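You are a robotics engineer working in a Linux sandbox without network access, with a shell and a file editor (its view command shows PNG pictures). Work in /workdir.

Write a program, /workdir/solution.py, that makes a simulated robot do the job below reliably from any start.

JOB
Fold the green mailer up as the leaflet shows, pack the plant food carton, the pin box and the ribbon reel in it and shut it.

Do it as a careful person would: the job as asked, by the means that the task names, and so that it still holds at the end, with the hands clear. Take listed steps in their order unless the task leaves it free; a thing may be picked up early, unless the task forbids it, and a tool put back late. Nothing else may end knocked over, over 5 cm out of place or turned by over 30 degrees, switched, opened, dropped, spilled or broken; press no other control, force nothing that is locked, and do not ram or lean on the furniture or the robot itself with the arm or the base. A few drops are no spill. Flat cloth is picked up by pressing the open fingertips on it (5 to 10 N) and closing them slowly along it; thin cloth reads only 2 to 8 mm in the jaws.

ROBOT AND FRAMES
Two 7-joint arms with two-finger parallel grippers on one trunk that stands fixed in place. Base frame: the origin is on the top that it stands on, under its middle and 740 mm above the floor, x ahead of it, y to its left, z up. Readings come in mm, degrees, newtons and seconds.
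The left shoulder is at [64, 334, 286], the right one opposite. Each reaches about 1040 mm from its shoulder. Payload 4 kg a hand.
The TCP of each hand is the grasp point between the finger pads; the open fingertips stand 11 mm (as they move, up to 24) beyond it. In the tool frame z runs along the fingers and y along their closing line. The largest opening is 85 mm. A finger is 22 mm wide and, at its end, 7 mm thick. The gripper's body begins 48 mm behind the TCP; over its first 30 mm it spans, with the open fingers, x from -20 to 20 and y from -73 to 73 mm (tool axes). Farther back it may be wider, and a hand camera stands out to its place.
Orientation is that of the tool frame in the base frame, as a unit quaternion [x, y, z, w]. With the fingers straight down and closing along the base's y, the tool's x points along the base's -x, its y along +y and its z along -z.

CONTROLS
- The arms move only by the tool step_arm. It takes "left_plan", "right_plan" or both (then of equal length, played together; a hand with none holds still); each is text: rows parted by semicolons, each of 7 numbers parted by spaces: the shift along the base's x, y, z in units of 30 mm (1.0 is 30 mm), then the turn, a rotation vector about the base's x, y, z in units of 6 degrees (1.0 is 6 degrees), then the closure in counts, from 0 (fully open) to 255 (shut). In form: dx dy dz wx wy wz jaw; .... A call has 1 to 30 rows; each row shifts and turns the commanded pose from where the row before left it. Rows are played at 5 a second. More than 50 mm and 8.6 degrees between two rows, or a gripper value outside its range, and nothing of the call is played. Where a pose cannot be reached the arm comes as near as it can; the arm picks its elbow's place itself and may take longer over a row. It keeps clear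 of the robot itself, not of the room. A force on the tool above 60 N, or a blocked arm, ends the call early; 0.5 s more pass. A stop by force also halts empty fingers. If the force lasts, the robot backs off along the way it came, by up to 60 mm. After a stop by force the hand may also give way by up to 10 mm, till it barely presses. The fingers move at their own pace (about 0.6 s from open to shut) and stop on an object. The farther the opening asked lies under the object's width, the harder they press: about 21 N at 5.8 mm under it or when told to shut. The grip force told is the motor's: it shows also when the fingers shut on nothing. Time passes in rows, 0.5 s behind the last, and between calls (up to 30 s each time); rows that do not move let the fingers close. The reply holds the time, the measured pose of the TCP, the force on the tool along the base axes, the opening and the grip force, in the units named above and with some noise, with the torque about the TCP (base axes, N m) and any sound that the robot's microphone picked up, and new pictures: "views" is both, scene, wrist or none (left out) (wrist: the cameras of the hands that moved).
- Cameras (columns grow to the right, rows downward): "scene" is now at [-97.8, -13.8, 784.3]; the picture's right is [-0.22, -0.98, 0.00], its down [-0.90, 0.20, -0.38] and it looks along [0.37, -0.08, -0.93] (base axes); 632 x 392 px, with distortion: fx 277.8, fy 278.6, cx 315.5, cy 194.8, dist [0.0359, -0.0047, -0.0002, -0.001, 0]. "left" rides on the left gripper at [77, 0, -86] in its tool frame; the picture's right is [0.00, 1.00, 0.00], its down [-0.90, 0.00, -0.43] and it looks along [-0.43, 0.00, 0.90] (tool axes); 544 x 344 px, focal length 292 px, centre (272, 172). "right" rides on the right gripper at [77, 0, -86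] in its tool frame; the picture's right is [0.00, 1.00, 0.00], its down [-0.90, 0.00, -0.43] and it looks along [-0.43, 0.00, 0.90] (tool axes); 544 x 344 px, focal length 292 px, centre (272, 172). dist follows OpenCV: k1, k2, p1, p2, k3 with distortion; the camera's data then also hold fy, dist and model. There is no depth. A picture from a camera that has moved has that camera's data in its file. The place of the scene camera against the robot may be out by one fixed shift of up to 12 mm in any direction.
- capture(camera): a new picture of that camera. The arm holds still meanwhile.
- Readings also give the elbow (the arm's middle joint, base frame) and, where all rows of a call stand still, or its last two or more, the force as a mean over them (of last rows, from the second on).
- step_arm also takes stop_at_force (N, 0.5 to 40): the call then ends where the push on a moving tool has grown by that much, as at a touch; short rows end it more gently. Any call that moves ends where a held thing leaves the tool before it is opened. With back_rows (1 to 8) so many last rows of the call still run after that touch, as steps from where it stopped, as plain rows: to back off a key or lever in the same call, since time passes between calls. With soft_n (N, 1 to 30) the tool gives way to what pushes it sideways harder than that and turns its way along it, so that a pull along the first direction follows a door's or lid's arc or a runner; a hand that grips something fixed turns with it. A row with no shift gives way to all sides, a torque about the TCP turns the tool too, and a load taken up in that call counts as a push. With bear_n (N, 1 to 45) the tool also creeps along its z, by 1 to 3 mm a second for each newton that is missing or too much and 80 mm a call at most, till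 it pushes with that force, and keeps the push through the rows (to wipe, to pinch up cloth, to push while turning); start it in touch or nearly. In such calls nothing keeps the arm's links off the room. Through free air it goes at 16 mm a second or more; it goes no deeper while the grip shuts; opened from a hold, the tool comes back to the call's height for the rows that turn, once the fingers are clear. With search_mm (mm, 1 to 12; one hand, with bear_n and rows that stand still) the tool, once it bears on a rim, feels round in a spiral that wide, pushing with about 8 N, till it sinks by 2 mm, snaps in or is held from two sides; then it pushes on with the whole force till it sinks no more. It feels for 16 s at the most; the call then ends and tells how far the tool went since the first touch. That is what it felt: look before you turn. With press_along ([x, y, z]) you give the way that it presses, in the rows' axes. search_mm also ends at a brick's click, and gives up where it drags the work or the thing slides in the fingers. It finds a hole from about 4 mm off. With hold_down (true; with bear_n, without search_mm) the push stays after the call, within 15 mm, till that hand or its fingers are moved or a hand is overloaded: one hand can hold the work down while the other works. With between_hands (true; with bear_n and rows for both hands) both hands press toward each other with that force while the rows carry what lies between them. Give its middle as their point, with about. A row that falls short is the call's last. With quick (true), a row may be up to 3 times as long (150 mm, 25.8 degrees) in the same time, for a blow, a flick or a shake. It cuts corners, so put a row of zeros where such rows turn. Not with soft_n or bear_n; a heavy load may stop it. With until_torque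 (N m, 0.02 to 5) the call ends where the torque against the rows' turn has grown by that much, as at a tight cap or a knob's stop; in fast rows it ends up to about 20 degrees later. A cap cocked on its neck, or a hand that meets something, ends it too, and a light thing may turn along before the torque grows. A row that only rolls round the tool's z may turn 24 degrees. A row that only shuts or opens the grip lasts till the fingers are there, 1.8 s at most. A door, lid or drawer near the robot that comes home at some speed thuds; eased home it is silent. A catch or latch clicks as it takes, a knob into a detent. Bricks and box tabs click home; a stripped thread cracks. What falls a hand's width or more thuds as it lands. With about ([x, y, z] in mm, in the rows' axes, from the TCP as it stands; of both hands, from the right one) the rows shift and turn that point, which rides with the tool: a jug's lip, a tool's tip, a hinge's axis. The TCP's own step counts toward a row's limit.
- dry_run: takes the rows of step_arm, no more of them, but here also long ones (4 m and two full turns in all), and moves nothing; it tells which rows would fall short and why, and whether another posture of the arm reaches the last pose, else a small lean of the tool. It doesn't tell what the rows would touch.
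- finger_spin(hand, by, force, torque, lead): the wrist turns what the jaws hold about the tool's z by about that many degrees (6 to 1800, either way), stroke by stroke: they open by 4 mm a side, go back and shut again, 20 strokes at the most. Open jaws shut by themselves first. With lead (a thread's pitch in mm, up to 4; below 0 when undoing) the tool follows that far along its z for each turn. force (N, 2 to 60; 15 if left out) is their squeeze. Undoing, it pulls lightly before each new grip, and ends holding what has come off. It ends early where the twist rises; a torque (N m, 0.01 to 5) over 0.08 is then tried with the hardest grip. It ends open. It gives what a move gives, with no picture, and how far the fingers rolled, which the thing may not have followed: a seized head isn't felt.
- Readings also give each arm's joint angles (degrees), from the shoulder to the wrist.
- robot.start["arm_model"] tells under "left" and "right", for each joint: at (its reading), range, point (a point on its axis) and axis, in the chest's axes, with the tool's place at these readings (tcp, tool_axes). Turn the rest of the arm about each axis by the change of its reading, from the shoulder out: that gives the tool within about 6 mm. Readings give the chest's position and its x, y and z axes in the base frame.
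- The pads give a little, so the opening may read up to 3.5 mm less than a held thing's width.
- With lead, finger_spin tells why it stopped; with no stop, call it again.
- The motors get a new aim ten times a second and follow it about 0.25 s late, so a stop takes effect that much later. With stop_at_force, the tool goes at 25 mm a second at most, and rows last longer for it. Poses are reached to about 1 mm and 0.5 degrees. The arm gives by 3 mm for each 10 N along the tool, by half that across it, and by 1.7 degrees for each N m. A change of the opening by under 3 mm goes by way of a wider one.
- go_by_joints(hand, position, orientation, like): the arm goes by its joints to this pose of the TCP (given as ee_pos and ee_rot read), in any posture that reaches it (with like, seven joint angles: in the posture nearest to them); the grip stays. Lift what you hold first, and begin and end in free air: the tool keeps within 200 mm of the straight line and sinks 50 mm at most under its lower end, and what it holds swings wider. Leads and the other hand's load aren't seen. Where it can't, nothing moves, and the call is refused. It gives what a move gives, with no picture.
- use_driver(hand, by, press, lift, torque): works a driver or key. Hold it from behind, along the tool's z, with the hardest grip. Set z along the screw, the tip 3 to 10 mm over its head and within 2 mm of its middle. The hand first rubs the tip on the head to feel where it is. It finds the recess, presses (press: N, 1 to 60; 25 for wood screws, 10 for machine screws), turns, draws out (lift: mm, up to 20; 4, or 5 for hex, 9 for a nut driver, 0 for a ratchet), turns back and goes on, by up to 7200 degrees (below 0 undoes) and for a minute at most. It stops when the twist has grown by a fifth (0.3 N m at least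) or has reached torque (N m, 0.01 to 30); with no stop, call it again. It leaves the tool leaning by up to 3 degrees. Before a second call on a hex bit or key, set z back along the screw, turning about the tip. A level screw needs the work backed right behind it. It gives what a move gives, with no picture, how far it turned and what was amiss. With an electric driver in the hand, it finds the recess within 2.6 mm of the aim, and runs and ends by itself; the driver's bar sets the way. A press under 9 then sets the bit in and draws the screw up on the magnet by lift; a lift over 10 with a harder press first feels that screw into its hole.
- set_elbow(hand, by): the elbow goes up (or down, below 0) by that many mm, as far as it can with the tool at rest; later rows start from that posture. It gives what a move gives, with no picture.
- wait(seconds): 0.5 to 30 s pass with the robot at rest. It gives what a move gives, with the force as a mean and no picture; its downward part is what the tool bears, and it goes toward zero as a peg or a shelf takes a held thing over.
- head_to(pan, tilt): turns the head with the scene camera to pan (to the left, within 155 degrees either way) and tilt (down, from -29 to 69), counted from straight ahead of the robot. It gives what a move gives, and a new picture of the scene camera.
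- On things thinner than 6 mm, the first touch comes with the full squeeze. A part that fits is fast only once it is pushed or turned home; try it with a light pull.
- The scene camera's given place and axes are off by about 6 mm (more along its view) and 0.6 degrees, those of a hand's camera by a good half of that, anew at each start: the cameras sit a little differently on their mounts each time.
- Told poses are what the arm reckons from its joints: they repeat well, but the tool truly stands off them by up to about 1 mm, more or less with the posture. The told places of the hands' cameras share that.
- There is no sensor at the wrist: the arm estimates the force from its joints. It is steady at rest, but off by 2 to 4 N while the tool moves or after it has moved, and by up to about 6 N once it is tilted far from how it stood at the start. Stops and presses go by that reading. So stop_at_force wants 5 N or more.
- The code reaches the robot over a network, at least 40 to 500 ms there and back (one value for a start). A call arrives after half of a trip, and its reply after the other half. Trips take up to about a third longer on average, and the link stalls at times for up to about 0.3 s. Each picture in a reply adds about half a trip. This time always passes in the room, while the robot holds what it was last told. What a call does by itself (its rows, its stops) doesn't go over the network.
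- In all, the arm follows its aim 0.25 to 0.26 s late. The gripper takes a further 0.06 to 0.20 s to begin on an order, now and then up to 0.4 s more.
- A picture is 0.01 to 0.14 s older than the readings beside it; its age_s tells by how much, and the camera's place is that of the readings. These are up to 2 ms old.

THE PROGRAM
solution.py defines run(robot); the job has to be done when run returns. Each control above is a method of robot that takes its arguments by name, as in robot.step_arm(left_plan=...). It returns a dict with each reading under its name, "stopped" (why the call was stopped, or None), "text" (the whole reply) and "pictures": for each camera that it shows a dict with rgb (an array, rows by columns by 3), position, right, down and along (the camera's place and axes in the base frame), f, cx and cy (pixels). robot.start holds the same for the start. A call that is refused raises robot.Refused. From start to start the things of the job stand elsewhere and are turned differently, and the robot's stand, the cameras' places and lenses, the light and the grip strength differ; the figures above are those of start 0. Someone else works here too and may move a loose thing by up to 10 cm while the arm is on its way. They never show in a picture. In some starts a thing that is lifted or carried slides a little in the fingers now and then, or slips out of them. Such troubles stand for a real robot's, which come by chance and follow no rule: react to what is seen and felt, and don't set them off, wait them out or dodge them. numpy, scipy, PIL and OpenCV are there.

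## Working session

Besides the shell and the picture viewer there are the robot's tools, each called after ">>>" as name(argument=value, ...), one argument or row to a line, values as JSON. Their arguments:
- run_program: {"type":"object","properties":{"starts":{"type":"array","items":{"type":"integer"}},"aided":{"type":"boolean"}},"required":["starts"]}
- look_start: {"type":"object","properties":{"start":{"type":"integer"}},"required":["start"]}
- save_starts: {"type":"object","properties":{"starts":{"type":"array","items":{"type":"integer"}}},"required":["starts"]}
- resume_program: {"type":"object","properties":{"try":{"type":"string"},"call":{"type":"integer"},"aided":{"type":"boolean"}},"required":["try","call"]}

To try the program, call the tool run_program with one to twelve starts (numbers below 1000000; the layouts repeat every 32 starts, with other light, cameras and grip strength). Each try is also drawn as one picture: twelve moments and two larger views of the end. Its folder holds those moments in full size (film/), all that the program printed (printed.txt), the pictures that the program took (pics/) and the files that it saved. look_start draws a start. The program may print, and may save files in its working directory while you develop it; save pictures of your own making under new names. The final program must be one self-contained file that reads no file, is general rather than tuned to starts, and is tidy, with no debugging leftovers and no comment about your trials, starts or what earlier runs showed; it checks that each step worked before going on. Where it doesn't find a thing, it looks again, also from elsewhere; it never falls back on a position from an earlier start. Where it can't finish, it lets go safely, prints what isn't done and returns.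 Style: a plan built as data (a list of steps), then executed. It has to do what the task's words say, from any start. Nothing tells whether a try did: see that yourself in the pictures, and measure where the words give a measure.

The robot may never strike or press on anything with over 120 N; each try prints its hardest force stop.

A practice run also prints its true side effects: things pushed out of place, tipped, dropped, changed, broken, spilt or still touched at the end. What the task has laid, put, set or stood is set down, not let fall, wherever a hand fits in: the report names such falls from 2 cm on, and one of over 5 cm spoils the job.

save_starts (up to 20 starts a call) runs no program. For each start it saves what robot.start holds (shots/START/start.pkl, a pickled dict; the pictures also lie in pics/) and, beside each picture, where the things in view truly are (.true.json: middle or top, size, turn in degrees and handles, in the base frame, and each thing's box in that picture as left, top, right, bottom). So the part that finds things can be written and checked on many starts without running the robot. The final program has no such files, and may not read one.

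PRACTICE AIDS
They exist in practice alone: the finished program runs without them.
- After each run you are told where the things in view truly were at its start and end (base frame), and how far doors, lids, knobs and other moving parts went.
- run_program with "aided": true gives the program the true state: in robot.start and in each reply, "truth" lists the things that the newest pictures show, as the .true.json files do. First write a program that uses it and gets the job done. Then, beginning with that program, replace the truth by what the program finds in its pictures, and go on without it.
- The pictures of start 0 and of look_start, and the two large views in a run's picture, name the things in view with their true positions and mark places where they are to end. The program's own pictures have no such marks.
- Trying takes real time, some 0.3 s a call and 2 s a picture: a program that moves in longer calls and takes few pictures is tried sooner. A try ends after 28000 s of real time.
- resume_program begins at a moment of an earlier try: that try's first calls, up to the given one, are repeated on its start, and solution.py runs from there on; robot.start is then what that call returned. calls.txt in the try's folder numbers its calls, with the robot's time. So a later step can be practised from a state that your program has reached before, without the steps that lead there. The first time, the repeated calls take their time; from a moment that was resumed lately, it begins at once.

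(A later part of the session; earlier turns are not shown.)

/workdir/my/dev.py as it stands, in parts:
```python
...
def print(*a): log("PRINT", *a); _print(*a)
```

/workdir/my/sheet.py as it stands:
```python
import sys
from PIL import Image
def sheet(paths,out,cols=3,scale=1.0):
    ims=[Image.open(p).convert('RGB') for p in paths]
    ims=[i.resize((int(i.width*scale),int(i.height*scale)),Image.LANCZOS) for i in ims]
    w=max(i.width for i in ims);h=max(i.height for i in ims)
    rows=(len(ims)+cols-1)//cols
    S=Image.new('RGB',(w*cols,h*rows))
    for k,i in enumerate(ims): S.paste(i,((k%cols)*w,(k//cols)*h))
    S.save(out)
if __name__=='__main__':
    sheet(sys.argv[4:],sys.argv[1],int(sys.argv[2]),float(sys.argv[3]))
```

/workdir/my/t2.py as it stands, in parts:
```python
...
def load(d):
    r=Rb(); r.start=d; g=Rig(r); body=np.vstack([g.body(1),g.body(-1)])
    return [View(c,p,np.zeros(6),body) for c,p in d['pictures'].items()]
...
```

```bash
cd /workdir; cat my/src/g_job.py
```

```text
# ---------------------------------------------------------------- holds and work places

Hold = namedtuple("Hold", "ways force least_grip")

HOLDS = {(name, s): hold for s in HAND for name, hold in {
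    "floor corner": Hold(holding_down(66 * s, 32, 3 if s > 0 else 8, 60), 36, 0),
    "floor": Hold(holding_down(23 * s, 0, 12, 50), 42, 0),
    "back ear": Hold(taking_back_ear(s), 0, 1),
    "raised ear": Hold(taking_raised_ear(s), 30, 1),
    "wall": Hold(taking_side_wall(s, -5), 0, 5),
    "wall's end": Hold(taking_side_wall(s, -25), 0, 5),
    "wall's top": Hold(leaning_on_side_wall(s), 33, 0)}.items()}

SIDE_WALL = {s: [part(s, name) for name in ("outer wall", "wall top", "inner wall")] for s in HAND}
SIDE_SHAPES = [(0, 0, 10), (0, 0, 30), (25, 0, 40), (50, 0, 40), (50, 42, 41), (52, 40, 65), (90, 88, 92)]
LOCKED_SIDE = {"front ear": 90, "back ear": 90, "outer wall": 89.7, "wall top": 87, "inner wall": 92}
EARS_IN = {"front wall": 86, **{name: 90 for name in PANELS if "ear" in name}}
ONE_SIDE_IN = {**EARS_IN, "back wall": 84, **dict.fromkeys(SIDE_WALL[1], 90)}
OPEN_BOX = {**ONE_SIDE_IN, **dict.fromkeys(SIDE_WALL[-1], 90)}


def creasing(s):
    wall, ear, front = inner_wall_flap(s), back_ear_flap(s), front_wall_flap(s)
    strokes = [feeling_edge(wall), feeling_edge(ear), HOLDS["floor corner", s].ways]
    if s < 0:
        strokes += [feeling_edge(front), *bending_over(front, front_wall_flap(s, 72, 15), 153, 1)]
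    return joined(strokes, sweeping_front_ear(s), bending_over(ear, back_ear_flap(s, 68, 8), 162, 1))


# A work place: where it is best, the shapes that the mailer takes there, and what the hands
# do there. The lid can only rise in the gap between the mast and an arm's pedestal.
Station = namedtuple("Station", "nominal shapes work")

STATIONS = {
    "middle": Station(vec(210, 0, 90), [{}], {s: creasing(s) for s in HAND}),
    "gap": Station(vec(308, -139, 90), [{**EARS_IN, "back wall": angle} for angle in (0, 8, 25, 45)],
                   {1: joined(raising_back_wall(1), raising_side(1), rolling_side_in(1)),
                    -1: HOLDS["floor", -1].ways + HOLDS["raised ear", -1].ways}),
    "packing": Station(vec(240, 32, 90), [ONE_SIDE_IN],
                       {1: joined(sweeping_wing(1), bending_tuck(1), shutting_lid(1)),
                        -1: joined(raising_side(-1), rolling_side_in(-1), sweeping_wing(-1))})}

LEANS = (0, 10, -12, 20, -25, 30, 38)
Grasp = namedtuple("Grasp", "cost side lean bearing put")


# ---------------------------------------------------------------- basic skills

class Worker:
    """Knows where things are, and can look, travel, hold, pick and put."""

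    def __init__(self, robot):
        self.rig = Rig(robot)
        self.mounts = {camera: np.zeros(6) for camera in ("scene", *HAND.values())}
        self.room = None
        self.mailer = Mailer()
        self.folding = None  # the creases that are being worked on, and the angles that they may have
        self.lying = {}     # good: its place on the bench
        self.holds = {}     # side: the name of its hold and the mailer's place as it took it
        self.loads = {}     # side: waypoints that put the good in that hand back
        self.refused = []   # (good, side, lean) of the grasps that the arm could not make

    # ---- looking

    def as_views(self, pictures):
        arms = np.vstack([self.rig.body(side) for side in HAND])
        return [View(camera, pictures[camera], mount, arms)
                for camera, mount in self.mounts.items() if camera in pictures]

    def views(self, *cameras):
        return self.as_views({camera: self.rig.call("capture", camera=camera)["pictures"][camera]
                              for camera in cameras or self.mounts})

    def outlooks(self):
        """Views of the whole bench, from one place of the head and the hands after another."""
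        for n, pan in enumerate((0, 35, -35)):
            self.go_aside(*HAND, skip=n)
            scene = self.as_views(self.rig.call("head_to", pan=pan, tilt=69)["pictures"])
            if pan:
                self.rig.call("head_to", pan=0, tilt=69)
            yield scene + self.views(*HAND.values())

    def locate_mailer(self, views):
        """Fit the mailer to the views; if it is not where it was, search for it round about."""
        here, elsewhere = deepcopy(self.mailer), deepcopy(self.mailer)
        fits = [(fit_mailer(here, views), here)]
        if fits[0][0] < 0.72:
            place, elsewhere.place = elsewhere.place, np.zeros(3)
            yaws = place[2] + np.arange(-40, 41, 4)
            elsewhere.place = search_colour(views, GREEN, elsewhere.surface(), place, 150, yaws)
            fits.append((fit_mailer(elsewhere, views, (22, 14, 10, 7, 5, 4, 3, 3)), elsewhere))
        share, best = max(fits, key=lambda fit: fit[0])
        if share < 0.5:
            raise Trouble("the mailer does not look as it should")
        self.mailer = best

    def work_on(self, creases, options=range(-16, 125, 7)):
        self.folding = creases, list(options)

    def look(self, outlook=watching):
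        """Look at the mailer from close by, with the hands that are free."""
        self.travel({side: outlook(side).at(self.mailer.place) for side in HAND if side not in self.holds})
        return self.read_mailer(self.views())

    def read_mailer(self, views):
        for _ in range(2):
            place = self.mailer.place
            if self.folding:
                choose_angles(self.mailer, views, *self.folding)
            self.locate_mailer(views)
            if Route.length(self.mailer.place - place) < 1.5:
                break
        return views

    def measure(self, crease):
        self.look()
        return self.mailer[crease]

    def find(self, goods):
        """Find where these goods lie on the bench."""
        missing = list(goods)
        for views in self.outlooks():
            places = {good: find_good(good, views, vec(200, 0), 800) for good in missing}
            self.lying.update({good: place for good, place in places.items() if place is not None})
            missing = [good for good in missing if places[good] is None]
            if not missing:
                return
        raise Trouble(f"the {missing[0].name} is nowhere to be seen")

    # ---- moving

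    def space(self, side, box=None, but=None, other_arm=None):
        things = [to_base(place, good.top()) for good, place in self.lying.items() if good != but]
        card = (box or self.mailer).surface()
        return Space(self.room, side, things + [card[card[:, 2] > 8]], other_arm)

    def travel(self, goals, pace=1.4):
        """Take the hands through free air to goals = {side: waypoint}: together if there is room
        for that, else in turn, if need be with one of them standing aside first."""
        goals = {side: goal for side, goal in goals.items() if goal.distance(self.rig.aim[side]) > 6}
        orders = list(itertools.permutations(goals.items()))
        if len(goals) == 2:
            paths = {side: self.space(side).flight(self.rig.aim[side], goal, self.rig.roll(side))[1]
                     for side, goal in goals.items()}
            if not self.rig.crowding(paths, pace):
                return self.fly(paths, pace)
            orders += [((second[0], self.aside(second[0])), first, second) for first, second in orders]
        for path in min(map(self.flights, orders), key=lambda plan: plan[0])[1]:
            self.fly(path, pace)

    def fly(self, paths, pace):
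        self.rig.move(paths, pace)
        for side in paths:
            self.rig.trim(side)
            self.rig.take_posture(side, Space(self.room, side).posture(self.rig.aim[side]))

    def flights(self, legs):
        """The cost and the paths of some legs = (side, goal) that are flown one after the other."""
        at = {side: (self.rig.aim[side], self.rig.roll(side), self.rig.body(side)) for side in HAND}
        total, paths = 0.0, []
        for side, goal in legs:
            cost, path = self.space(side, other_arm=at[-side][2]).flight(at[side][0], goal, at[side][1])
            at[side] = goal, 0.0, Arm(side, [goal]).balls()[0]
            total += cost + len(path)
            paths.append({side: path})
        return total, paths

    def aside(self, side, skip=0):
        ways = standing_aside(side)[skip:]
        return ways[Space(self.room, side).cost(ways).argmin()]

    def go_aside(self, *sides, skip=0):
        self.travel({side: self.aside(side, skip) for side in sides})

    def arm_aside(self, side):
        return Arm(side, [self.aside(side)]).balls()[0]

    def follow(self, side, strokes):
        for stroke in strokes:
            self.rig.move({side: [way.at(self.mailer.place) for way in stroke]})

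    def play(self, side, strokes):
        self.travel({side: strokes[0][0].at(self.mailer.place)})
        self.follow(side, strokes)

    # ---- holding the mailer

    def take_hold(self, name, side):
        hold = HOLDS[name, side]
        above, near, *rest = (way.at(self.mailer.place) for way in hold.ways)
        self.travel({side: above})
        if not self.rig.move({side: [near]}, touch=20):
            raise Trouble(f"the fingers landed on the card above the {name}")
        self.rig.move({side: rest})
        self.holds[side] = name, self.mailer.place
        if hold.least_grip and self.rig.reading(side, "gripper_force") < 9:
            self.rig.move({side: [rest[-1].but(width=hold.least_grip + 10), rest[-1].but()]})
        if self.rig.reading(side, "grip_width") < hold.least_grip:
            self.let_go(side)
            raise Trouble(f"the fingers missed the {name}")

    def let_go(self, side):
        name, place = self.holds.pop(side)
        self.rig.move({side: [way.but(rows=2).at(place) for way in HOLDS[name, side].ways[-2::-1]]})

    def keep_hold(self, wanted):
        """Hold the mailer as wanted = (name, side) says, or not at all."""
        for side, (name, place) in list(self.holds.items()):
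            tip = HOLDS[name, side].ways[-1].tip
            if (name, side) != wanted or norm(to_base(place, tip) - to_base(self.mailer.place, tip)) > 12:
                self.let_go(side)
                self.look()
        if wanted:
            if not self.holds:
                self.take_hold(*wanted)
            if HOLDS[wanted].force:
                self.rig.press(wanted[1], HOLDS[wanted].force)

    # ---- picking and putting

    def best_grasp(self, good, place, put, box=None):
        """The easiest way to take a good; put(side, lean) gives the cost and the waypoints of putting it down."""
        options, spaces = [], {side: self.space(side, box, good, self.arm_aside(-side)) for side in HAND}
        for side, lean in itertools.product(HAND, LEANS):
            cost, ways = put(side, lean)
            cost += sum(20 / (1 + abs(lean - other) / 8) for *which, other in self.refused if which == [good, side])
            for heading in place[2] + np.arange(0, 360, 30 if good.is_round else 180):
                reach = reaching_for(gripping(good, lean).at(vec(*place[:2], heading)))
                effort = abs(lean) / 50 + norm(reach[-1].tip - SHOULDER[side]) / 500
                options.append(Grasp(cost + spaces[side].cost(reach).max() + effort, side, lean, heading, ways))
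        carried = []
        for grasp in sorted(options, key=lambda grasp: grasp.cost)[:5]:
            lifted = gripping(good, grasp.lean).at(vec(*place[:2], grasp.bearing)).shifted(z=25)
            amiss = spaces[grasp.side].flight(lifted, grasp.put[0])[0]
            carried.append(grasp._replace(cost=grasp.cost + amiss / 4))
            if amiss < 2:
                break
        return min(carried, key=lambda grasp: grasp.cost)

    def pick(self, good, choose):
        """Take a good from the bench; choose(good) gives the grasp for where it lies. Gives that grasp."""
        glares = False
        for _ in range(6):
            place, grasp = self.lying[good], choose(good)
            grip = self.close_in(good, grasp, glares)
            if grip:
                self.close_on(good, grasp.side, grip)
                return grasp
            if good not in self.lying:
                self.find([good])
                glares = not good.has_moved(place, self.lying[good], 9)
        raise Trouble(f"the hand could not get at the {good.name}")

    def close_in(self, good, grasp, glares):
        """Bring the open hand down to a good, looking at it from above and again from close by.
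        Gives the grip, or None if the good has gone elsewhere or the arm cannot make this grasp."""
        side, place, hold = grasp.side, self.lying[good], gripping(good, grasp.lean)
        grip = hold.at(vec(*place[:2], grasp.bearing))
        self.go_aside(-side)
        if not self.can_carry(side, grip, grasp.put):
            self.refused.append((good, side, grasp.lean))
            return None
        self.travel({side: reaching_for(grip)[0]})
        if not self.is_still_there(good, side, 20, glares):
            return None
        grip = hold.at(vec(*self.lying[good][:2], grasp.bearing + good.turn_between(place, self.lying[good])))
        above, *lower, _ = reaching_for(grip)
        self.rig.move({side: lower})
        if not self.is_still_there(good, side, 7, glares):
            self.rig.move({side: [above]})
            return None
        return grip

    def is_still_there(self, good, side, leeway, glares=False):
        """Look at a good with one hand's camera and note where it lies. If it does not show, its place
        is forgotten, unless it glares: then it was seen there from afar though not from close by."""
        place = self.lying[good]
        seen = find_good(good, self.views(HAND[side]), place, 140)
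        if seen is None:
            if not glares:
                del self.lying[good]
            return glares
        self.lying[good] = seen
        return not good.has_moved(place, seen, leeway)

    def can_carry(self, side, grip, put):
        """Whether the robot itself finds the whole way to a grip and on to setting down within reach."""
        space, reach = self.space(side, other_arm=self.rig.body(-side)), reaching_for(grip)
        there = space.flight(self.rig.aim[side], reach[0], self.rig.roll(side))[1]
        onward = space.flight(grip.shifted(z=25), put[0])[1]
        return self.rig.can_reach(side, [there, reach, onward, put])

    def close_on(self, good, side, grip):
        down = reaching_for(grip)[-1]
        if not self.rig.move({side: [down]}, touch=9) and self.rig.aim[side].tip[2] > down.tip[2] + 4:
            raise Trouble(f"a finger landed on the {good.name}")
        around = grip.but(width=good.width + 3, squeeze=False, rows=2)
        self.rig.move({side: [around, grip.but(rows=2), grip.shifted(z=25, rows=2)]})
        self.loads[side] = [grip.shifted(z=z) for z in (60, 25, 12, -1)]
        del self.lying[good]
        self.check_load(good, side)

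    def check_load(self, good, side):
        if abs(self.rig.reading(side, "grip_width") - good.width) > 8:
< truncated lines 305-442 >
...elf.park(good)
        return min(map(self.room_round, GOODS)) > 20 - 7 * self.attempt

    def room_round(self, good):
        """How far a good lies from where the work is done."""
        return on_plan(self.busy, to_base(self.lying[good], good.rim()[0])).min()

    def park(self, good):
        grasp = self.transfer(good, self.parking_grasp)
        self.rig.move({grasp.side: reaching_for(grasp.put[-1])[:1]})
        self.lying[good] = place_under(grasp.put[-1], gripping(good, grasp.lean))
        if not self.is_still_there(good, grasp.side, 25):
            self.find([good])

    def parking_grasp(self, good):
        """A grasp that takes a good to the nearest free spot from which it is easy to pack."""
        place, radius = self.lying[good], good.length / 2 + 6
        box = Mailer(self.stations["packing"], OPEN_BOX)
        crowded = (shortfall(self.busy, radius + 35) + shortfall(self.room.clear, radius + 50)
                   + 3 * shortfall(self.room.within, radius + 12)
                   + sum(shortfall(norm(GROUND[..., :2] - other_place[:2]), radius + other.length / 2 + 40)
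                         for other, other_place in self.lying.items() if other != good))
        reach = np.min([norm((GROUND - shoulder)[..., :2]) for shoulder in SHOULDER.values()], axis=0)
        trouble = (crowded + 0.1 * (shortfall(reach, 275) + shortfall(520, reach)) + shortfall(GROUND[..., 0], 60)
                   + norm(GROUND[..., :2] - place[:2]) / 60)[::3, ::3]
        options = []
        for cell in np.argsort(trouble, axis=None)[:12]:
            spot = GROUND[::3, ::3].reshape(-1, 3)[cell]
            grasp = self.best_grasp(good, place, partial(self.way_to_park, good, spot))
            later = self.packing_grasp(good, place_under(grasp.put[-1], gripping(good, grasp.lean)), box)
            options.append(grasp._replace(cost=grasp.cost + later.cost + trouble.flat[cell]))
            if max(grasp.cost, later.cost) < 4:
                break
        return min(options, key=lambda grasp: grasp.cost)

    def way_to_park(self, good, spot, side, lean):
        grips = [gripping(good, lean).at(vec(*spot[:2], heading)) for heading in range(0, 360, 20)]
        space = self.space(side, None, good, self.arm_aside(-side))
        costs = space.cost(joined(map(reaching_for, grips))).reshape(len(grips), -1).max(axis=1)
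        costs -= [0.2 * grip.axes[:, 0] @ unit(spot - SHOULDER[side]) for grip in grips]
        return costs.min(), [grips[costs.argmin()].shifted(z=z) for z in (32, 16, 12, -1)]

    def slide_blank(self):
        """Drag the flat blank with two fingertips till it lies before the robot, lid toward it."""
        goal = self.stations["middle"]
        self.locate_mailer(self.views("scene"))
        for strokes in range(14):
            if Route.length(Route.centred(self.mailer.place) - Route.centred(goal)) < 10 + strokes / 2:
                return self.study_blank()
            spaces = {side: self.space(side) for side in HAND}
            options = []
            for stop in self.route.stops(self.mailer.place)[::2]:
                amiss, paths = drag_stroke(spaces, self.mailer.place, stop)
                options.append((amiss + 3 * len(options), paths))
                if amiss < 4:
                    break
            self.drag(min(options, key=lambda option: option[0])[1])
            views = self.views("scene")
            self.mailer.place = search_colour(views, GREEN, BLANK.face_point, self.mailer.place, 260,
                                              self.mailer.place[2] + np.arange(-72, 73, 4))
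            self.locate_mailer(views)
        return False

    def drag(self, paths):
        rows = 1 + int(max(norm(ways[1].tip - ways[0].tip) for ways in paths.values()) / 4.5)
        self.travel({side: ways[0].shifted(z=45) for side, ways in paths.items()})
        self.rig.move({side: [ways[0].shifted(z=12), ways[0].shifted(z=-4, rows=3)]
                       + [way.shifted(z=-4, rows=rows) for way in ways[1:]]
                       + [ways[-1].shifted(z=-4), ways[-1].shifted(z=60)] for side, ways in paths.items()})

    def study_blank(self):
        """See the blank with the hands turned two ways, which tells how the cameras sit on them."""
        self.station = "middle"
        self.mailer.place[2] %= 360
        views = []
        for roll in (70, 0):
            self.travel({side: watching(side, roll).at(self.mailer.place) for side in HAND})
            views += self.views()
        return fit_mailer(self.mailer, views, calibrate=True) > 0.7

    # ---- folding

    def lift(self, side, flap, push, top=62):
        self.play(side, [feeling_edge(flap)])
        tip = self.rig.measured(side).seen_from(self.mailer.place).tip
        felt = (tip - flap.hinge) @ flap.out - extent(flap.axes, flap.out)
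        radius = np.clip(felt, flap.length - 3, flap.length + 3) - push - self.attempt
        self.follow(side, [lifting_edge(flap, radius, top)])

    def bend(self, side, crease, flap, push, strokes):
        self.work_on([crease])
        if self.mailer[crease] < 20:
            self.lift(side, flap, push)
            self.follow(side, strokes)
        else:
            self.play(side, [[strokes[0][0].shifted(z=40)]] + strokes)
        return self.measure(crease)

    def fold_front_wall(self, side):
        for s in HAND:
            self.mailer.expect(part(s, "front ear"), -6, 10)
        flap = front_wall_flap(side)
        return self.bend(side, "front wall", flap, 8, bending_over(flap, front_wall_flap(side, 72, 15), 153, 7)) > 76

    def fold_front_ear(self, side):
        self.work_on(["front wall", part(side, "front ear")], itertools.product(range(58, 95, 9), range(-10, 115, 12)))
        self.play(side, sweeping_front_ear(side))
        return self.measure(part(side, "front ear")) > 72

    def right_front_wall(self, side):
        self.work_on(["front wall"], range(55, 125, 7))
        self.play(side, righting_front_wall(side, 2.5 * self.attempt))
        return self.measure("front wall") > 84 - self.attempt

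    def crease_inner_wall(self, side):
        self.work_on([part(side, "inner wall")])
        self.lift(side, inner_wall_flap(side), 4, 70)
        top = self.rig.aim[side].seen_from(self.mailer.place)
        self.follow(side, [[top.shifted(6 * side, 0, 10), top.shifted(10 * side, 0, 40)]])
        return self.measure(part(side, "inner wall")) > 19

    def fold_back_ear(self, side):
        flap = back_ear_flap(side)
        strokes = bending_over(flap, back_ear_flap(side, 68, 8), 162, 3)
        return self.bend(side, part(side, "back ear"), flap, 4, strokes) > 78

    def carry(self, name, side, station):
        """Take the mailer by an ear or a wall and slide it to a work place."""
        self.station, goal = station, self.stations[station]
        self.go_aside(-side)
        self.take_hold(name, side)
        grip = self.rig.aim[side].seen_from(self.mailer.place)
        try:
            self.rig.move({side: [grip.at(place) for place in np.linspace(self.mailer.place, goal, 5)[1:]]}, 0.6)
        finally:
            self.mailer.place = place_under(self.rig.aim[side], grip)
            self.holds[side] = name, self.mailer.place
            self.let_go(side)
        self.look()
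        return Route.length(self.mailer.place - goal) < 9 + 2 * self.attempt

    def raise_back_wall(self, side):
        """One hand pushes the wall up and keeps it there till the other has taken its far ear."""
        self.work_on(["back wall"], (0, 15, 30, 45, 84))
        self.play(side, raising_back_wall(side, max(self.mailer["back wall"], 0) if self.attempt else 0))
        self.mailer.expect("lid", 0, 4)
        self.read_mailer(self.views())
        self.work_on(["back wall"], range(0, 100, 7))
        if self.mailer["back wall"] < 60:
            raise Trouble("the back wall did not come up")
        del self.holds[-side]
        self.follow(-side, leaving_floor(-side))
        self.take_hold("raised ear", -side)
        pusher = self.rig.aim[side].seen_from(self.mailer.place)
        self.follow(side, [[pusher.shifted(0, -8, 30), pusher.shifted(100 * side, -30, 70)]])
        self.rig.press(-side, HOLDS["raised ear", -side].force)
        return self.measure("back wall") > 76

    def fold_side(self, side):
        """Roll the side wall in over the ears; its two tabs click into the floor."""
        outer, _, inner = creases = SIDE_WALL[side]
        if self.mailer[outer] < 12 and self.mailer[inner] < 19 and not self.crease_inner_wall(side):
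            return False
        if self.mailer[outer] < 80:
            self.work_on(creases, SIDE_SHAPES)
            raising = raising_side if self.mailer[outer] < 40 else raising_sprung_side
            self.play(side, raising(side) + rolling_side_in(side))
            self.rig.pinch_lightly(side, 11.2, 10)      # squeezed harder, the layers cannot slide
            self.follow(side, pushing_side_home(side, self.rig.aim[side].width))
            self.look()
        if self.mailer[outer] < 80 or not self.seat_sides(side) or self.rig.clicks < 2:
            return False
        for name, angle in LOCKED_SIDE.items():
            self.mailer.expect(part(side, name), angle, 0.5)
        return True

    def seat_sides(self, *sides):
        """Press on the top of rolled side walls, which pushes their tabs right home."""
        for side in sides:
            self.work_on(SIDE_WALL[side], SIDE_SHAPES)
            down, up = seating_side(side)
            self.play(side, [down])
            self.rig.press(side, 31)
            self.follow(side, [up])
            self.look()
        return all(self.mailer[SIDE_WALL[side][0]] >= 80 for side in sides)

    # ---- packing

    def packing_grasp(self, good, place=None, box=None):
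        def way_in(side, lean):
            path = [way.at(box.place) for way in lowering_in(good, lean)]
            x, y, _ = to_local(box.place, vec(*place[:2], 0))
            over_the_lid, clears_the_rim = side * x < 100 and y > 60, 0 <= lean <= 20 + good.level / 1.8
            return spaces[side].cost(path).max() + 12 * over_the_lid if clears_the_rim else np.inf, path

        box, place = box or self.mailer, self.lying[good] if place is None else place
        spaces = {side: Space(self.room, side, (), self.arm_aside(-side)) for side in HAND}
        return self.best_grasp(good, place, way_in, box)

    def pack(self, good):
        """Lay a good on the stack in the middle of the box."""
        if good not in self.lying:
            if self.is_packed(good):
                return True
            self.find([good])
        if self.packing_grasp(good).cost > 10:
            self.park(good)
        self.transfer(good, self.packing_grasp)
        return self.is_packed(good)

    def is_packed(self, good):
        views = self.look()
        inside = np.mgrid[-70:71:5, -42:43:4, 0:1].reshape(3, -1).T + UP * (good.level + good.HEIGHT)
        shows = [view.label_at(to_base(self.mailer.place, inside)) == good.colour for view in views[1:]]
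        return np.any(shows, axis=0).mean() * 140 * 84 > 0.3 * good.length * good.width

    # ---- shutting

    def lid_point(self, distance):
        """Where the lid stands (mailer's frame) at this distance from its hinge."""
        rotations, shifts = self.mailer.frames()
        lid = INDEX["lid"]
        return to_local(self.mailer.place, rotations[lid] @ (BLANK.hinges[lid] + vec(0, distance, 0)) + shifts[lid])

    def fold_wing(self, side):
        wing = part(side, "wing")
        self.work_on([wing])
        self.play(side, sweeping_wing(side, self.lid_point(52)[1], self.mailer[wing] < 30))
        return self.measure(wing) > 88 - 2 * self.attempt

    def fold_tuck(self, side):
        self.work_on(["lid", "tuck"], itertools.product(range(-12, 13, 6), range(0, 80, 10)))
        lean = self.mailer["back wall"] + self.mailer["lid"] - 90
        self.play(side, bending_tuck(side, self.lid_point(0)[1], lean))
        return self.measure("tuck") > 28

    def shut_lid(self, side):
        shut = 180 - self.mailer["back wall"]
        self.work_on(["lid", "tuck"], itertools.product(shut - vec(0, *range(16, 100, 7)), (86, 30, 44, 58)))
        if self.mailer["lid"] < 70 or self.mailer["tuck"] < 75:
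            if self.mailer["lid"] > 35:
                self.play(side, reopening_lid(side))
            self.play(side, shutting_lid(side))
        self.play(side, pressing_lid(side))
        self.let_go(-side)
        self.look(lambda s: watching(s) if s == side else watching_from_aside(s))
        return self.mailer["lid"] > shut - 10 and self.mailer["tuck"] > 75

    def stand_clear(self):
        if self.room:
            self.go_aside(*(side for side in HAND if side not in self.loads))
        return True


Step = namedtuple("Step", "title hold action arguments", defaults=((),))

PLAN = [
    Step("look the bench over", None, Job.survey),
    Step("make room on the bench", None, Job.clear_bench),
    Step("slide the blank to the middle", None, Job.slide_blank),
    Step("fold the front wall up", ("floor corner", 1), Job.fold_front_wall, [-1]),
    Step("fold the first front ear in", ("floor corner", 1), Job.fold_front_ear, [-1]),
    Step("crease the first inner wall", ("floor corner", 1), Job.crease_inner_wall, [-1]),
    Step("fold the first back ear in", ("floor corner", 1), Job.fold_back_ear, [-1]),
    Step("fold the second front ear in", ("floor corner", -1), Job.fold_front_ear, [1]),
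    Step("set the front wall upright", ("floor corner", -1), Job.right_front_wall, [1]),
    Step("crease the second inner wall", ("floor corner", -1), Job.crease_inner_wall, [1]),
    Step("fold the second back ear in", ("floor corner", -1), Job.fold_back_ear, [1]),
    Step("slide the lid out from under the mast", None, Job.carry, ["back ear", 1, "gap"]),
    Step("fold the back wall up", ("floor", -1), Job.raise_back_wall, [1]),
    Step("roll the first side wall in", ("raised ear", -1), Job.fold_side, [1]),
    Step("slide the box to the middle", None, Job.carry, ["wall", 1, "packing"]),
    Step("roll the second side wall in", ("wall", 1), Job.fold_side, [-1]),
    *(Step(f"pack the {good.name}", None, Job.pack, [good]) for good in GOODS),
    Step("fold the first wing in", ("wall's end", 1), Job.fold_wing, [-1]),
    Step("fold the second wing in", ("wall's end", -1), Job.fold_wing, [1]),
    Step("press the side walls home", None, Job.seat_sides, [1, -1]),
    Step("fold the tuck flap", ("wall's top", -1), Job.fold_tuck, [1]),
    Step("shut the lid", ("wall's top", -1), Job.shut_lid, [1]),
    Step("take the hands away", None, Job.stand_clear),
]


def run(robot):
    job = Job(robot)
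    for n, step in enumerate(PLAN):
        if not job.accomplish(step):
            job.give_up()
            print("Not done:", "; ".join(step.title for step in PLAN[n:]))
            return
    print("The mailer is folded, packed and shut.")
```

```bash
cd /workdir; sed -n 300,446p my/src/g_job.py
```

```text
        del self.lying[good]
        self.check_load(good, side)

    def check_load(self, good, side):
        if abs(self.rig.reading(side, "grip_width") - good.width) > 8:
            raise Trouble(f"the {good.name} is not in the fingers")

    def put(self, side, ways):
        """Set the load down along these waypoints, and go back along them."""
        if not self.rig.move({side: ways[2:]}, touch=22) and self.rig.aim[side].tip[2] > ways[-1].tip[2] + 12:
            raise Trouble("something is in the way of setting down")
        self.release(side, ways)

    def release(self, side, ways):
        width = min(float(self.rig.reading(side, "grip_width")) + 8, 85)
        self.rig.aim[side] = opened(self.rig.aim[side], width)
        del self.loads[side]
        self.rig.move({side: [self.rig.aim[side].but(rows=4)] + [opened(way, width) for way in ways[-2::-1]]}, 0.7)

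    def transfer(self, good, choose):
        grasp = self.pick(good, choose)
        self.travel({grasp.side: grasp.put[0]}, 0.9)
        self.rig.move({grasp.side: grasp.put[1:2]}, 0.7)
        self.check_load(good, grasp.side)
        self.put(grasp.side, grasp.put)
        return grasp

    def recover(self):
        """After a mishap: draw back the hands that hold nothing, and put back what is carried."""
        self.rig.call("wait", seconds=0.5)
        for side in HAND:
            width = float(self.rig.reading(side, "grip_width"))
            if width < 10:
                self.loads.pop(side, None)
            if side not in self.loads and side not in self.holds:
                self.rig.aim[side] = aim = opened(self.rig.aim[side], min(width + 10, 85))
                with suppress(Trouble):
                    self.rig.move({side: [aim.backed(3, rows=3), aim.backed(3 + shortfall(aim.tip[2], 140))]}, 0.5)
        for side in list(self.loads):
            self.put_back(side)

    def put_back(self, side):
        """Set a load down where it came from, or failing that, straight below the hand."""
        aim, ways = self.rig.aim[side], self.loads[side]
        try:
            self.rig.move({side: [aim.shifted(z=shortfall(aim.tip[2], 110))]}, 0.7)
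            self.travel({side: ways[0]}, 0.9)
        except Trouble:
            aim = self.rig.aim[side]
            ways = [aim, aim.shifted(z=-aim.tip[2])]
        self.rig.move({side: ways[1:]}, touch=12)
        self.release(side, ways)


# ---------------------------------------------------------------- the steps

class Job(Worker):
    """Each step does its work, looks at the outcome and gives whether it is good."""

    TRIES = 4

    def __init__(self, robot):
        super().__init__(robot)
        self.stations = {}      # name: place
        self.station = None     # the name of the one at which the mailer should be
        self.route = None
        self.busy = None        # a plan of how far each spot lies from where the work is done
        self.attempt = 0

    def accomplish(self, step):
        self.rig.clicks, self.folding, troubled = 0, None, False
        for self.attempt in range(self.TRIES):
            try:
                if troubled:
                    self.recover()
                    if self.station:
                        self.look()
                    troubled = False
                if self.station:
                    self.bring_back()
                self.keep_hold(step.hold)
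                if step.action(self, *step.arguments):
                    self.mailer.doubt = np.minimum(self.mailer.doubt, 1.5)
                    return True
            except Trouble as trouble:
                print(f"{step.title}: {trouble}")
                troubled = True
        return False

    def bring_back(self):
        """Return a mailer that has strayed from its work place, if it has something to take it by."""
        mailer = self.mailer
        if Route.length(mailer.place - self.stations[self.station]) < 35:
            return
        for name, is_there in (("wall", mailer[SIDE_WALL[1][-1]] > 80 and mailer["lid"] < 20),
                               ("back ear", mailer[part(1, "back ear")] > 75 and mailer["back wall"] < 15)):
            if is_there:
                self.keep_hold(None)
                self.carry(name, 1, self.station)

    def give_up(self):
        letting_go = [partial(self.let_go, side) for side in self.holds]
        for action in (self.recover, self.recover, *letting_go, self.stand_clear):
            with suppress(Trouble):
                action()

    # ---- getting ready

    def survey(self):
        first = self.as_views(self.rig.call("head_to", pan=0, tilt=69)["pictures"])
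        self.room = Room(first, self.sight_blank(first))
        for views in self.outlooks():
            self.mailer = Mailer(self.sight_blank(views))
            if fit_mailer(self.mailer, views, (30, 22, 14, 10, 7, 5, 4, 3, 3), calibrate=True) > 0.7:
                self.room = Room(views + first, self.mailer.place)
                self.lay_out_work()
                return True
        return False

    @staticmethod
    def sight_blank(views):
        return search_colour(views, GREEN, BLANK.face_point, vec(200, 0), 600, range(0, 360, 5))

    def lay_out_work(self):
        for name, station in STATIONS.items():
            card = np.vstack([Mailer(folds=folds).surface() for folds in station.shapes])
            self.stations[name] = best_place(self.room, station.nominal, card, station.work)
        self.route = Route(self.room, self.stations["middle"])
        spots = [Mailer(place).surface() for place in self.route.onward_from(self.mailer.place)]
        last = self.stations["middle"]
        for station, place in zip(STATIONS.values(), self.stations.values()):
            spots += [Mailer(between, station.shapes[0]).surface() for between in np.linspace(last, place, 8)]
            spots += [way.at(place).tip for ways in station.work.values() for way in ways if way.tip[2] < 40]
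            last = place
        self.busy = cKDTree(np.vstack(spots)[:, :2]).query(GROUND[..., :2], distance_upper_bound=200)[0]

    def clear_bench(self):
        """Put aside the goods that lie in the way, or that could not be reached once the box stands."""
        self.find(GOODS)
        box = Mailer(self.stations["packing"], OPEN_BOX)
        for good in sorted(GOODS, key=lambda good: -on_plan(self.busy, self.lying[good])):
            if self.room_round(good) < 30 or self.packing_grasp(good, self.lying[good], box).cost > 4:
                self.park(good)
        return min(map(self.room_round, GOODS)) > 20 - 7 * self.attempt

    def room_round(self, good):
        """How far a good lies from where the work is done."""
```

```bash
cd /workdir; ls runs/068_start3350/pics | tail -40; ls runs/068_start3350/film; grep -n "def gripping" -A32 my/src/e_moves.py; grep -n "class Good" -A60 my/src/*.py | cut -d- -f3- | head -90
```

```text
375_left.json
375_left.png
376_right.json
376_right.png
377_scene.json
377_scene.png
378_left.json
378_left.png
379_right.json
379_right.png
384_scene.json
384_scene.png
385_left.json
385_left.png
386_right.json
386_right.png
390_right.json
390_right.png
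392_right.json
392_right.png
399_scene.json
399_scene.png
400_left.json
400_left.png
401_right.json
401_right.png
405_right.json
405_right.png
407_right.json
407_right.png
413_scene.json
413_scene.png
414_left.json
414_left.png
415_right.json
415_right.png
419_right.json
419_right.png
421_right.json
421_right.png
00_0s.png
01_38s.png
02_112s.png
03_170s.png
04_219s.png
05_343s.png
06_384s.png
07_473s.png
08_511s.png
09_561s.png
10_664s.png
11_715s.png
261:def gripping(good, lean):
262-    """The hold on a good, in a frame under its middle that has X toward the hand's camera."""
263-    return Way(UP * (3.5 + 11 * abs(sind(lean))), turn([0, lean, 0]) @ hanging(0), good.width, 1, True)
264-
265-
266-def reaching_for(grip):
267-    open_hand = grip.but(width=min(grip.width + 28, 85), squeeze=False)
268-    return [open_hand.backed(distance) for distance in (110, 65, 24, 0)]
269-
270-
271-def lowering_in(good, lean):
272-    """The jaws have room to open only along the box, so a good goes in crosswise."""
273-    grip = gripping(good, lean).at(vec(0, 1, -90))
274-    return [grip.shifted(y=-23, z=105)] + [grip.shifted(z=z) for z in (90, good.level + 14, good.level - 1)]
275-
276-
277-def standing_aside(s):
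278-    """Places (base frame) at which a hand is out of the way and sees its side of the bench."""
279-    return [Way(vec(x, y * s, 370), turn([0, 18, 0]) @ hanging(0), 85) for x, y in ((410, 450), (350, 330), (290, 240))]
280-
281-
282-def joined(*stroke_lists):
283-    return [way for strokes in stroke_lists for stroke in strokes for way in stroke]
284-
285-
my/src/c_model.py:128:class Good(namedtuple("Good", "name colour length width level")):
    """One of the things to pack, and the height at which it is to lie in the box.
    Its frame lies under its middle, X along its length."""

    HEIGHT = 16.0

    @property
    def is_round(self):
        return self.length == self.width

    def turn_between(self, old, new):
        return 0.0 if self.is_round else wrap(new[2] - old[2], 180)

    def has_moved(self, old, new, leeway):
        return norm(new[:2] - old[:2]) > leeway or abs(self.turn_between(old, new)) > 12

    def rim(self):
        """Points round the coloured part of its top, and their outward directions."""
        if self.is_round:
            out = np.array([about_z(angle)[:, 0] for angle in range(0, 360, 12)])
            return 0.42 * self.width * out + self.HEIGHT * UP, out
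        half = vec(self.length, self.width, 0) / 2
        sides = [(about_z(angle), t) for angle in range(0, 360, 90) for t in np.linspace(-0.85, 0.85, 9)]
        return (np.array([axes @ vec(1, t, 0) * half for axes, t in sides]) + self.HEIGHT * UP,
                np.array([axes[:, 0] for axes, _ in sides]))

    def top(self):
        return np.vstack([self.rim()[0] * vec(k, k, 1) for k in (0.45, 0.7, 0.92)])


GOODS = (Good("plant food carton", YELLOW, 100, 50, 3), Good("pin box", PURPLE, 85, 45, 19),
         Good("ribbon reel", PINK, 54, 54, 35))
```

```bash
cd /workdir; python3 my/sheet.py /tmp/s.png 3 1.0 runs/068_start3350/pics/{377_scene,379_right,384_scene,386_right,390_right,392_right,405_right,407_right,421_right}.png; python3 - <<'E'
import json
for n in ('390_right','392_right','405_right','407_right','419_right','421_right'):
    d=json.load(open(f'/workdir/runs/068_start3350/pics/{n}.json'))
    print(n,{k:d[k] for k in ('position','right','down','along')})
E
```

```text
390_right {'position': [356.3, -126.1, 213.8], 'right': [0.0242, -0.9997, -0.0004], 'down': [-0.9012, -0.022, 0.4329], 'along': [-0.4328, -0.0101, -0.9014]}
392_right {'position': [358.1, -125.7, 127.7], 'right': [0.0155, -0.9999, -0.0009], 'down': [-0.9013, -0.0143, 0.433], 'along': [-0.4329, -0.0059, -0.9014]}
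405_right {'position': [358.0, -126.0, 213.1], 'right': [0.0084, -1.0, 0.0053], 'down': [-0.9, -0.0052, 0.4358], 'along': [-0.4358, -0.0084, -0.9]}
407_right {'position': [358.2, -125.8, 126.8], 'right': [0.0085, -1.0, 0.0055], 'down': [-0.8999, -0.0053, 0.4359], 'along': [-0.4359, -0.0086, -0.8999]}
419_right {'position': [358.5, -125.3, 213.0], 'right': [0.0152, -0.9999, 0.0041], 'down': [-0.8996, -0.0119, 0.4365], 'along': [-0.4364, -0.0104, -0.8997]}
421_right {'position': [357.7, -125.6, 128.3], 'right': [0.0151, -0.9999, -0.0018], 'down': [-0.9024, -0.0145, 0.4307], 'along': [-0.4307, -0.0049, -0.9025]}
```

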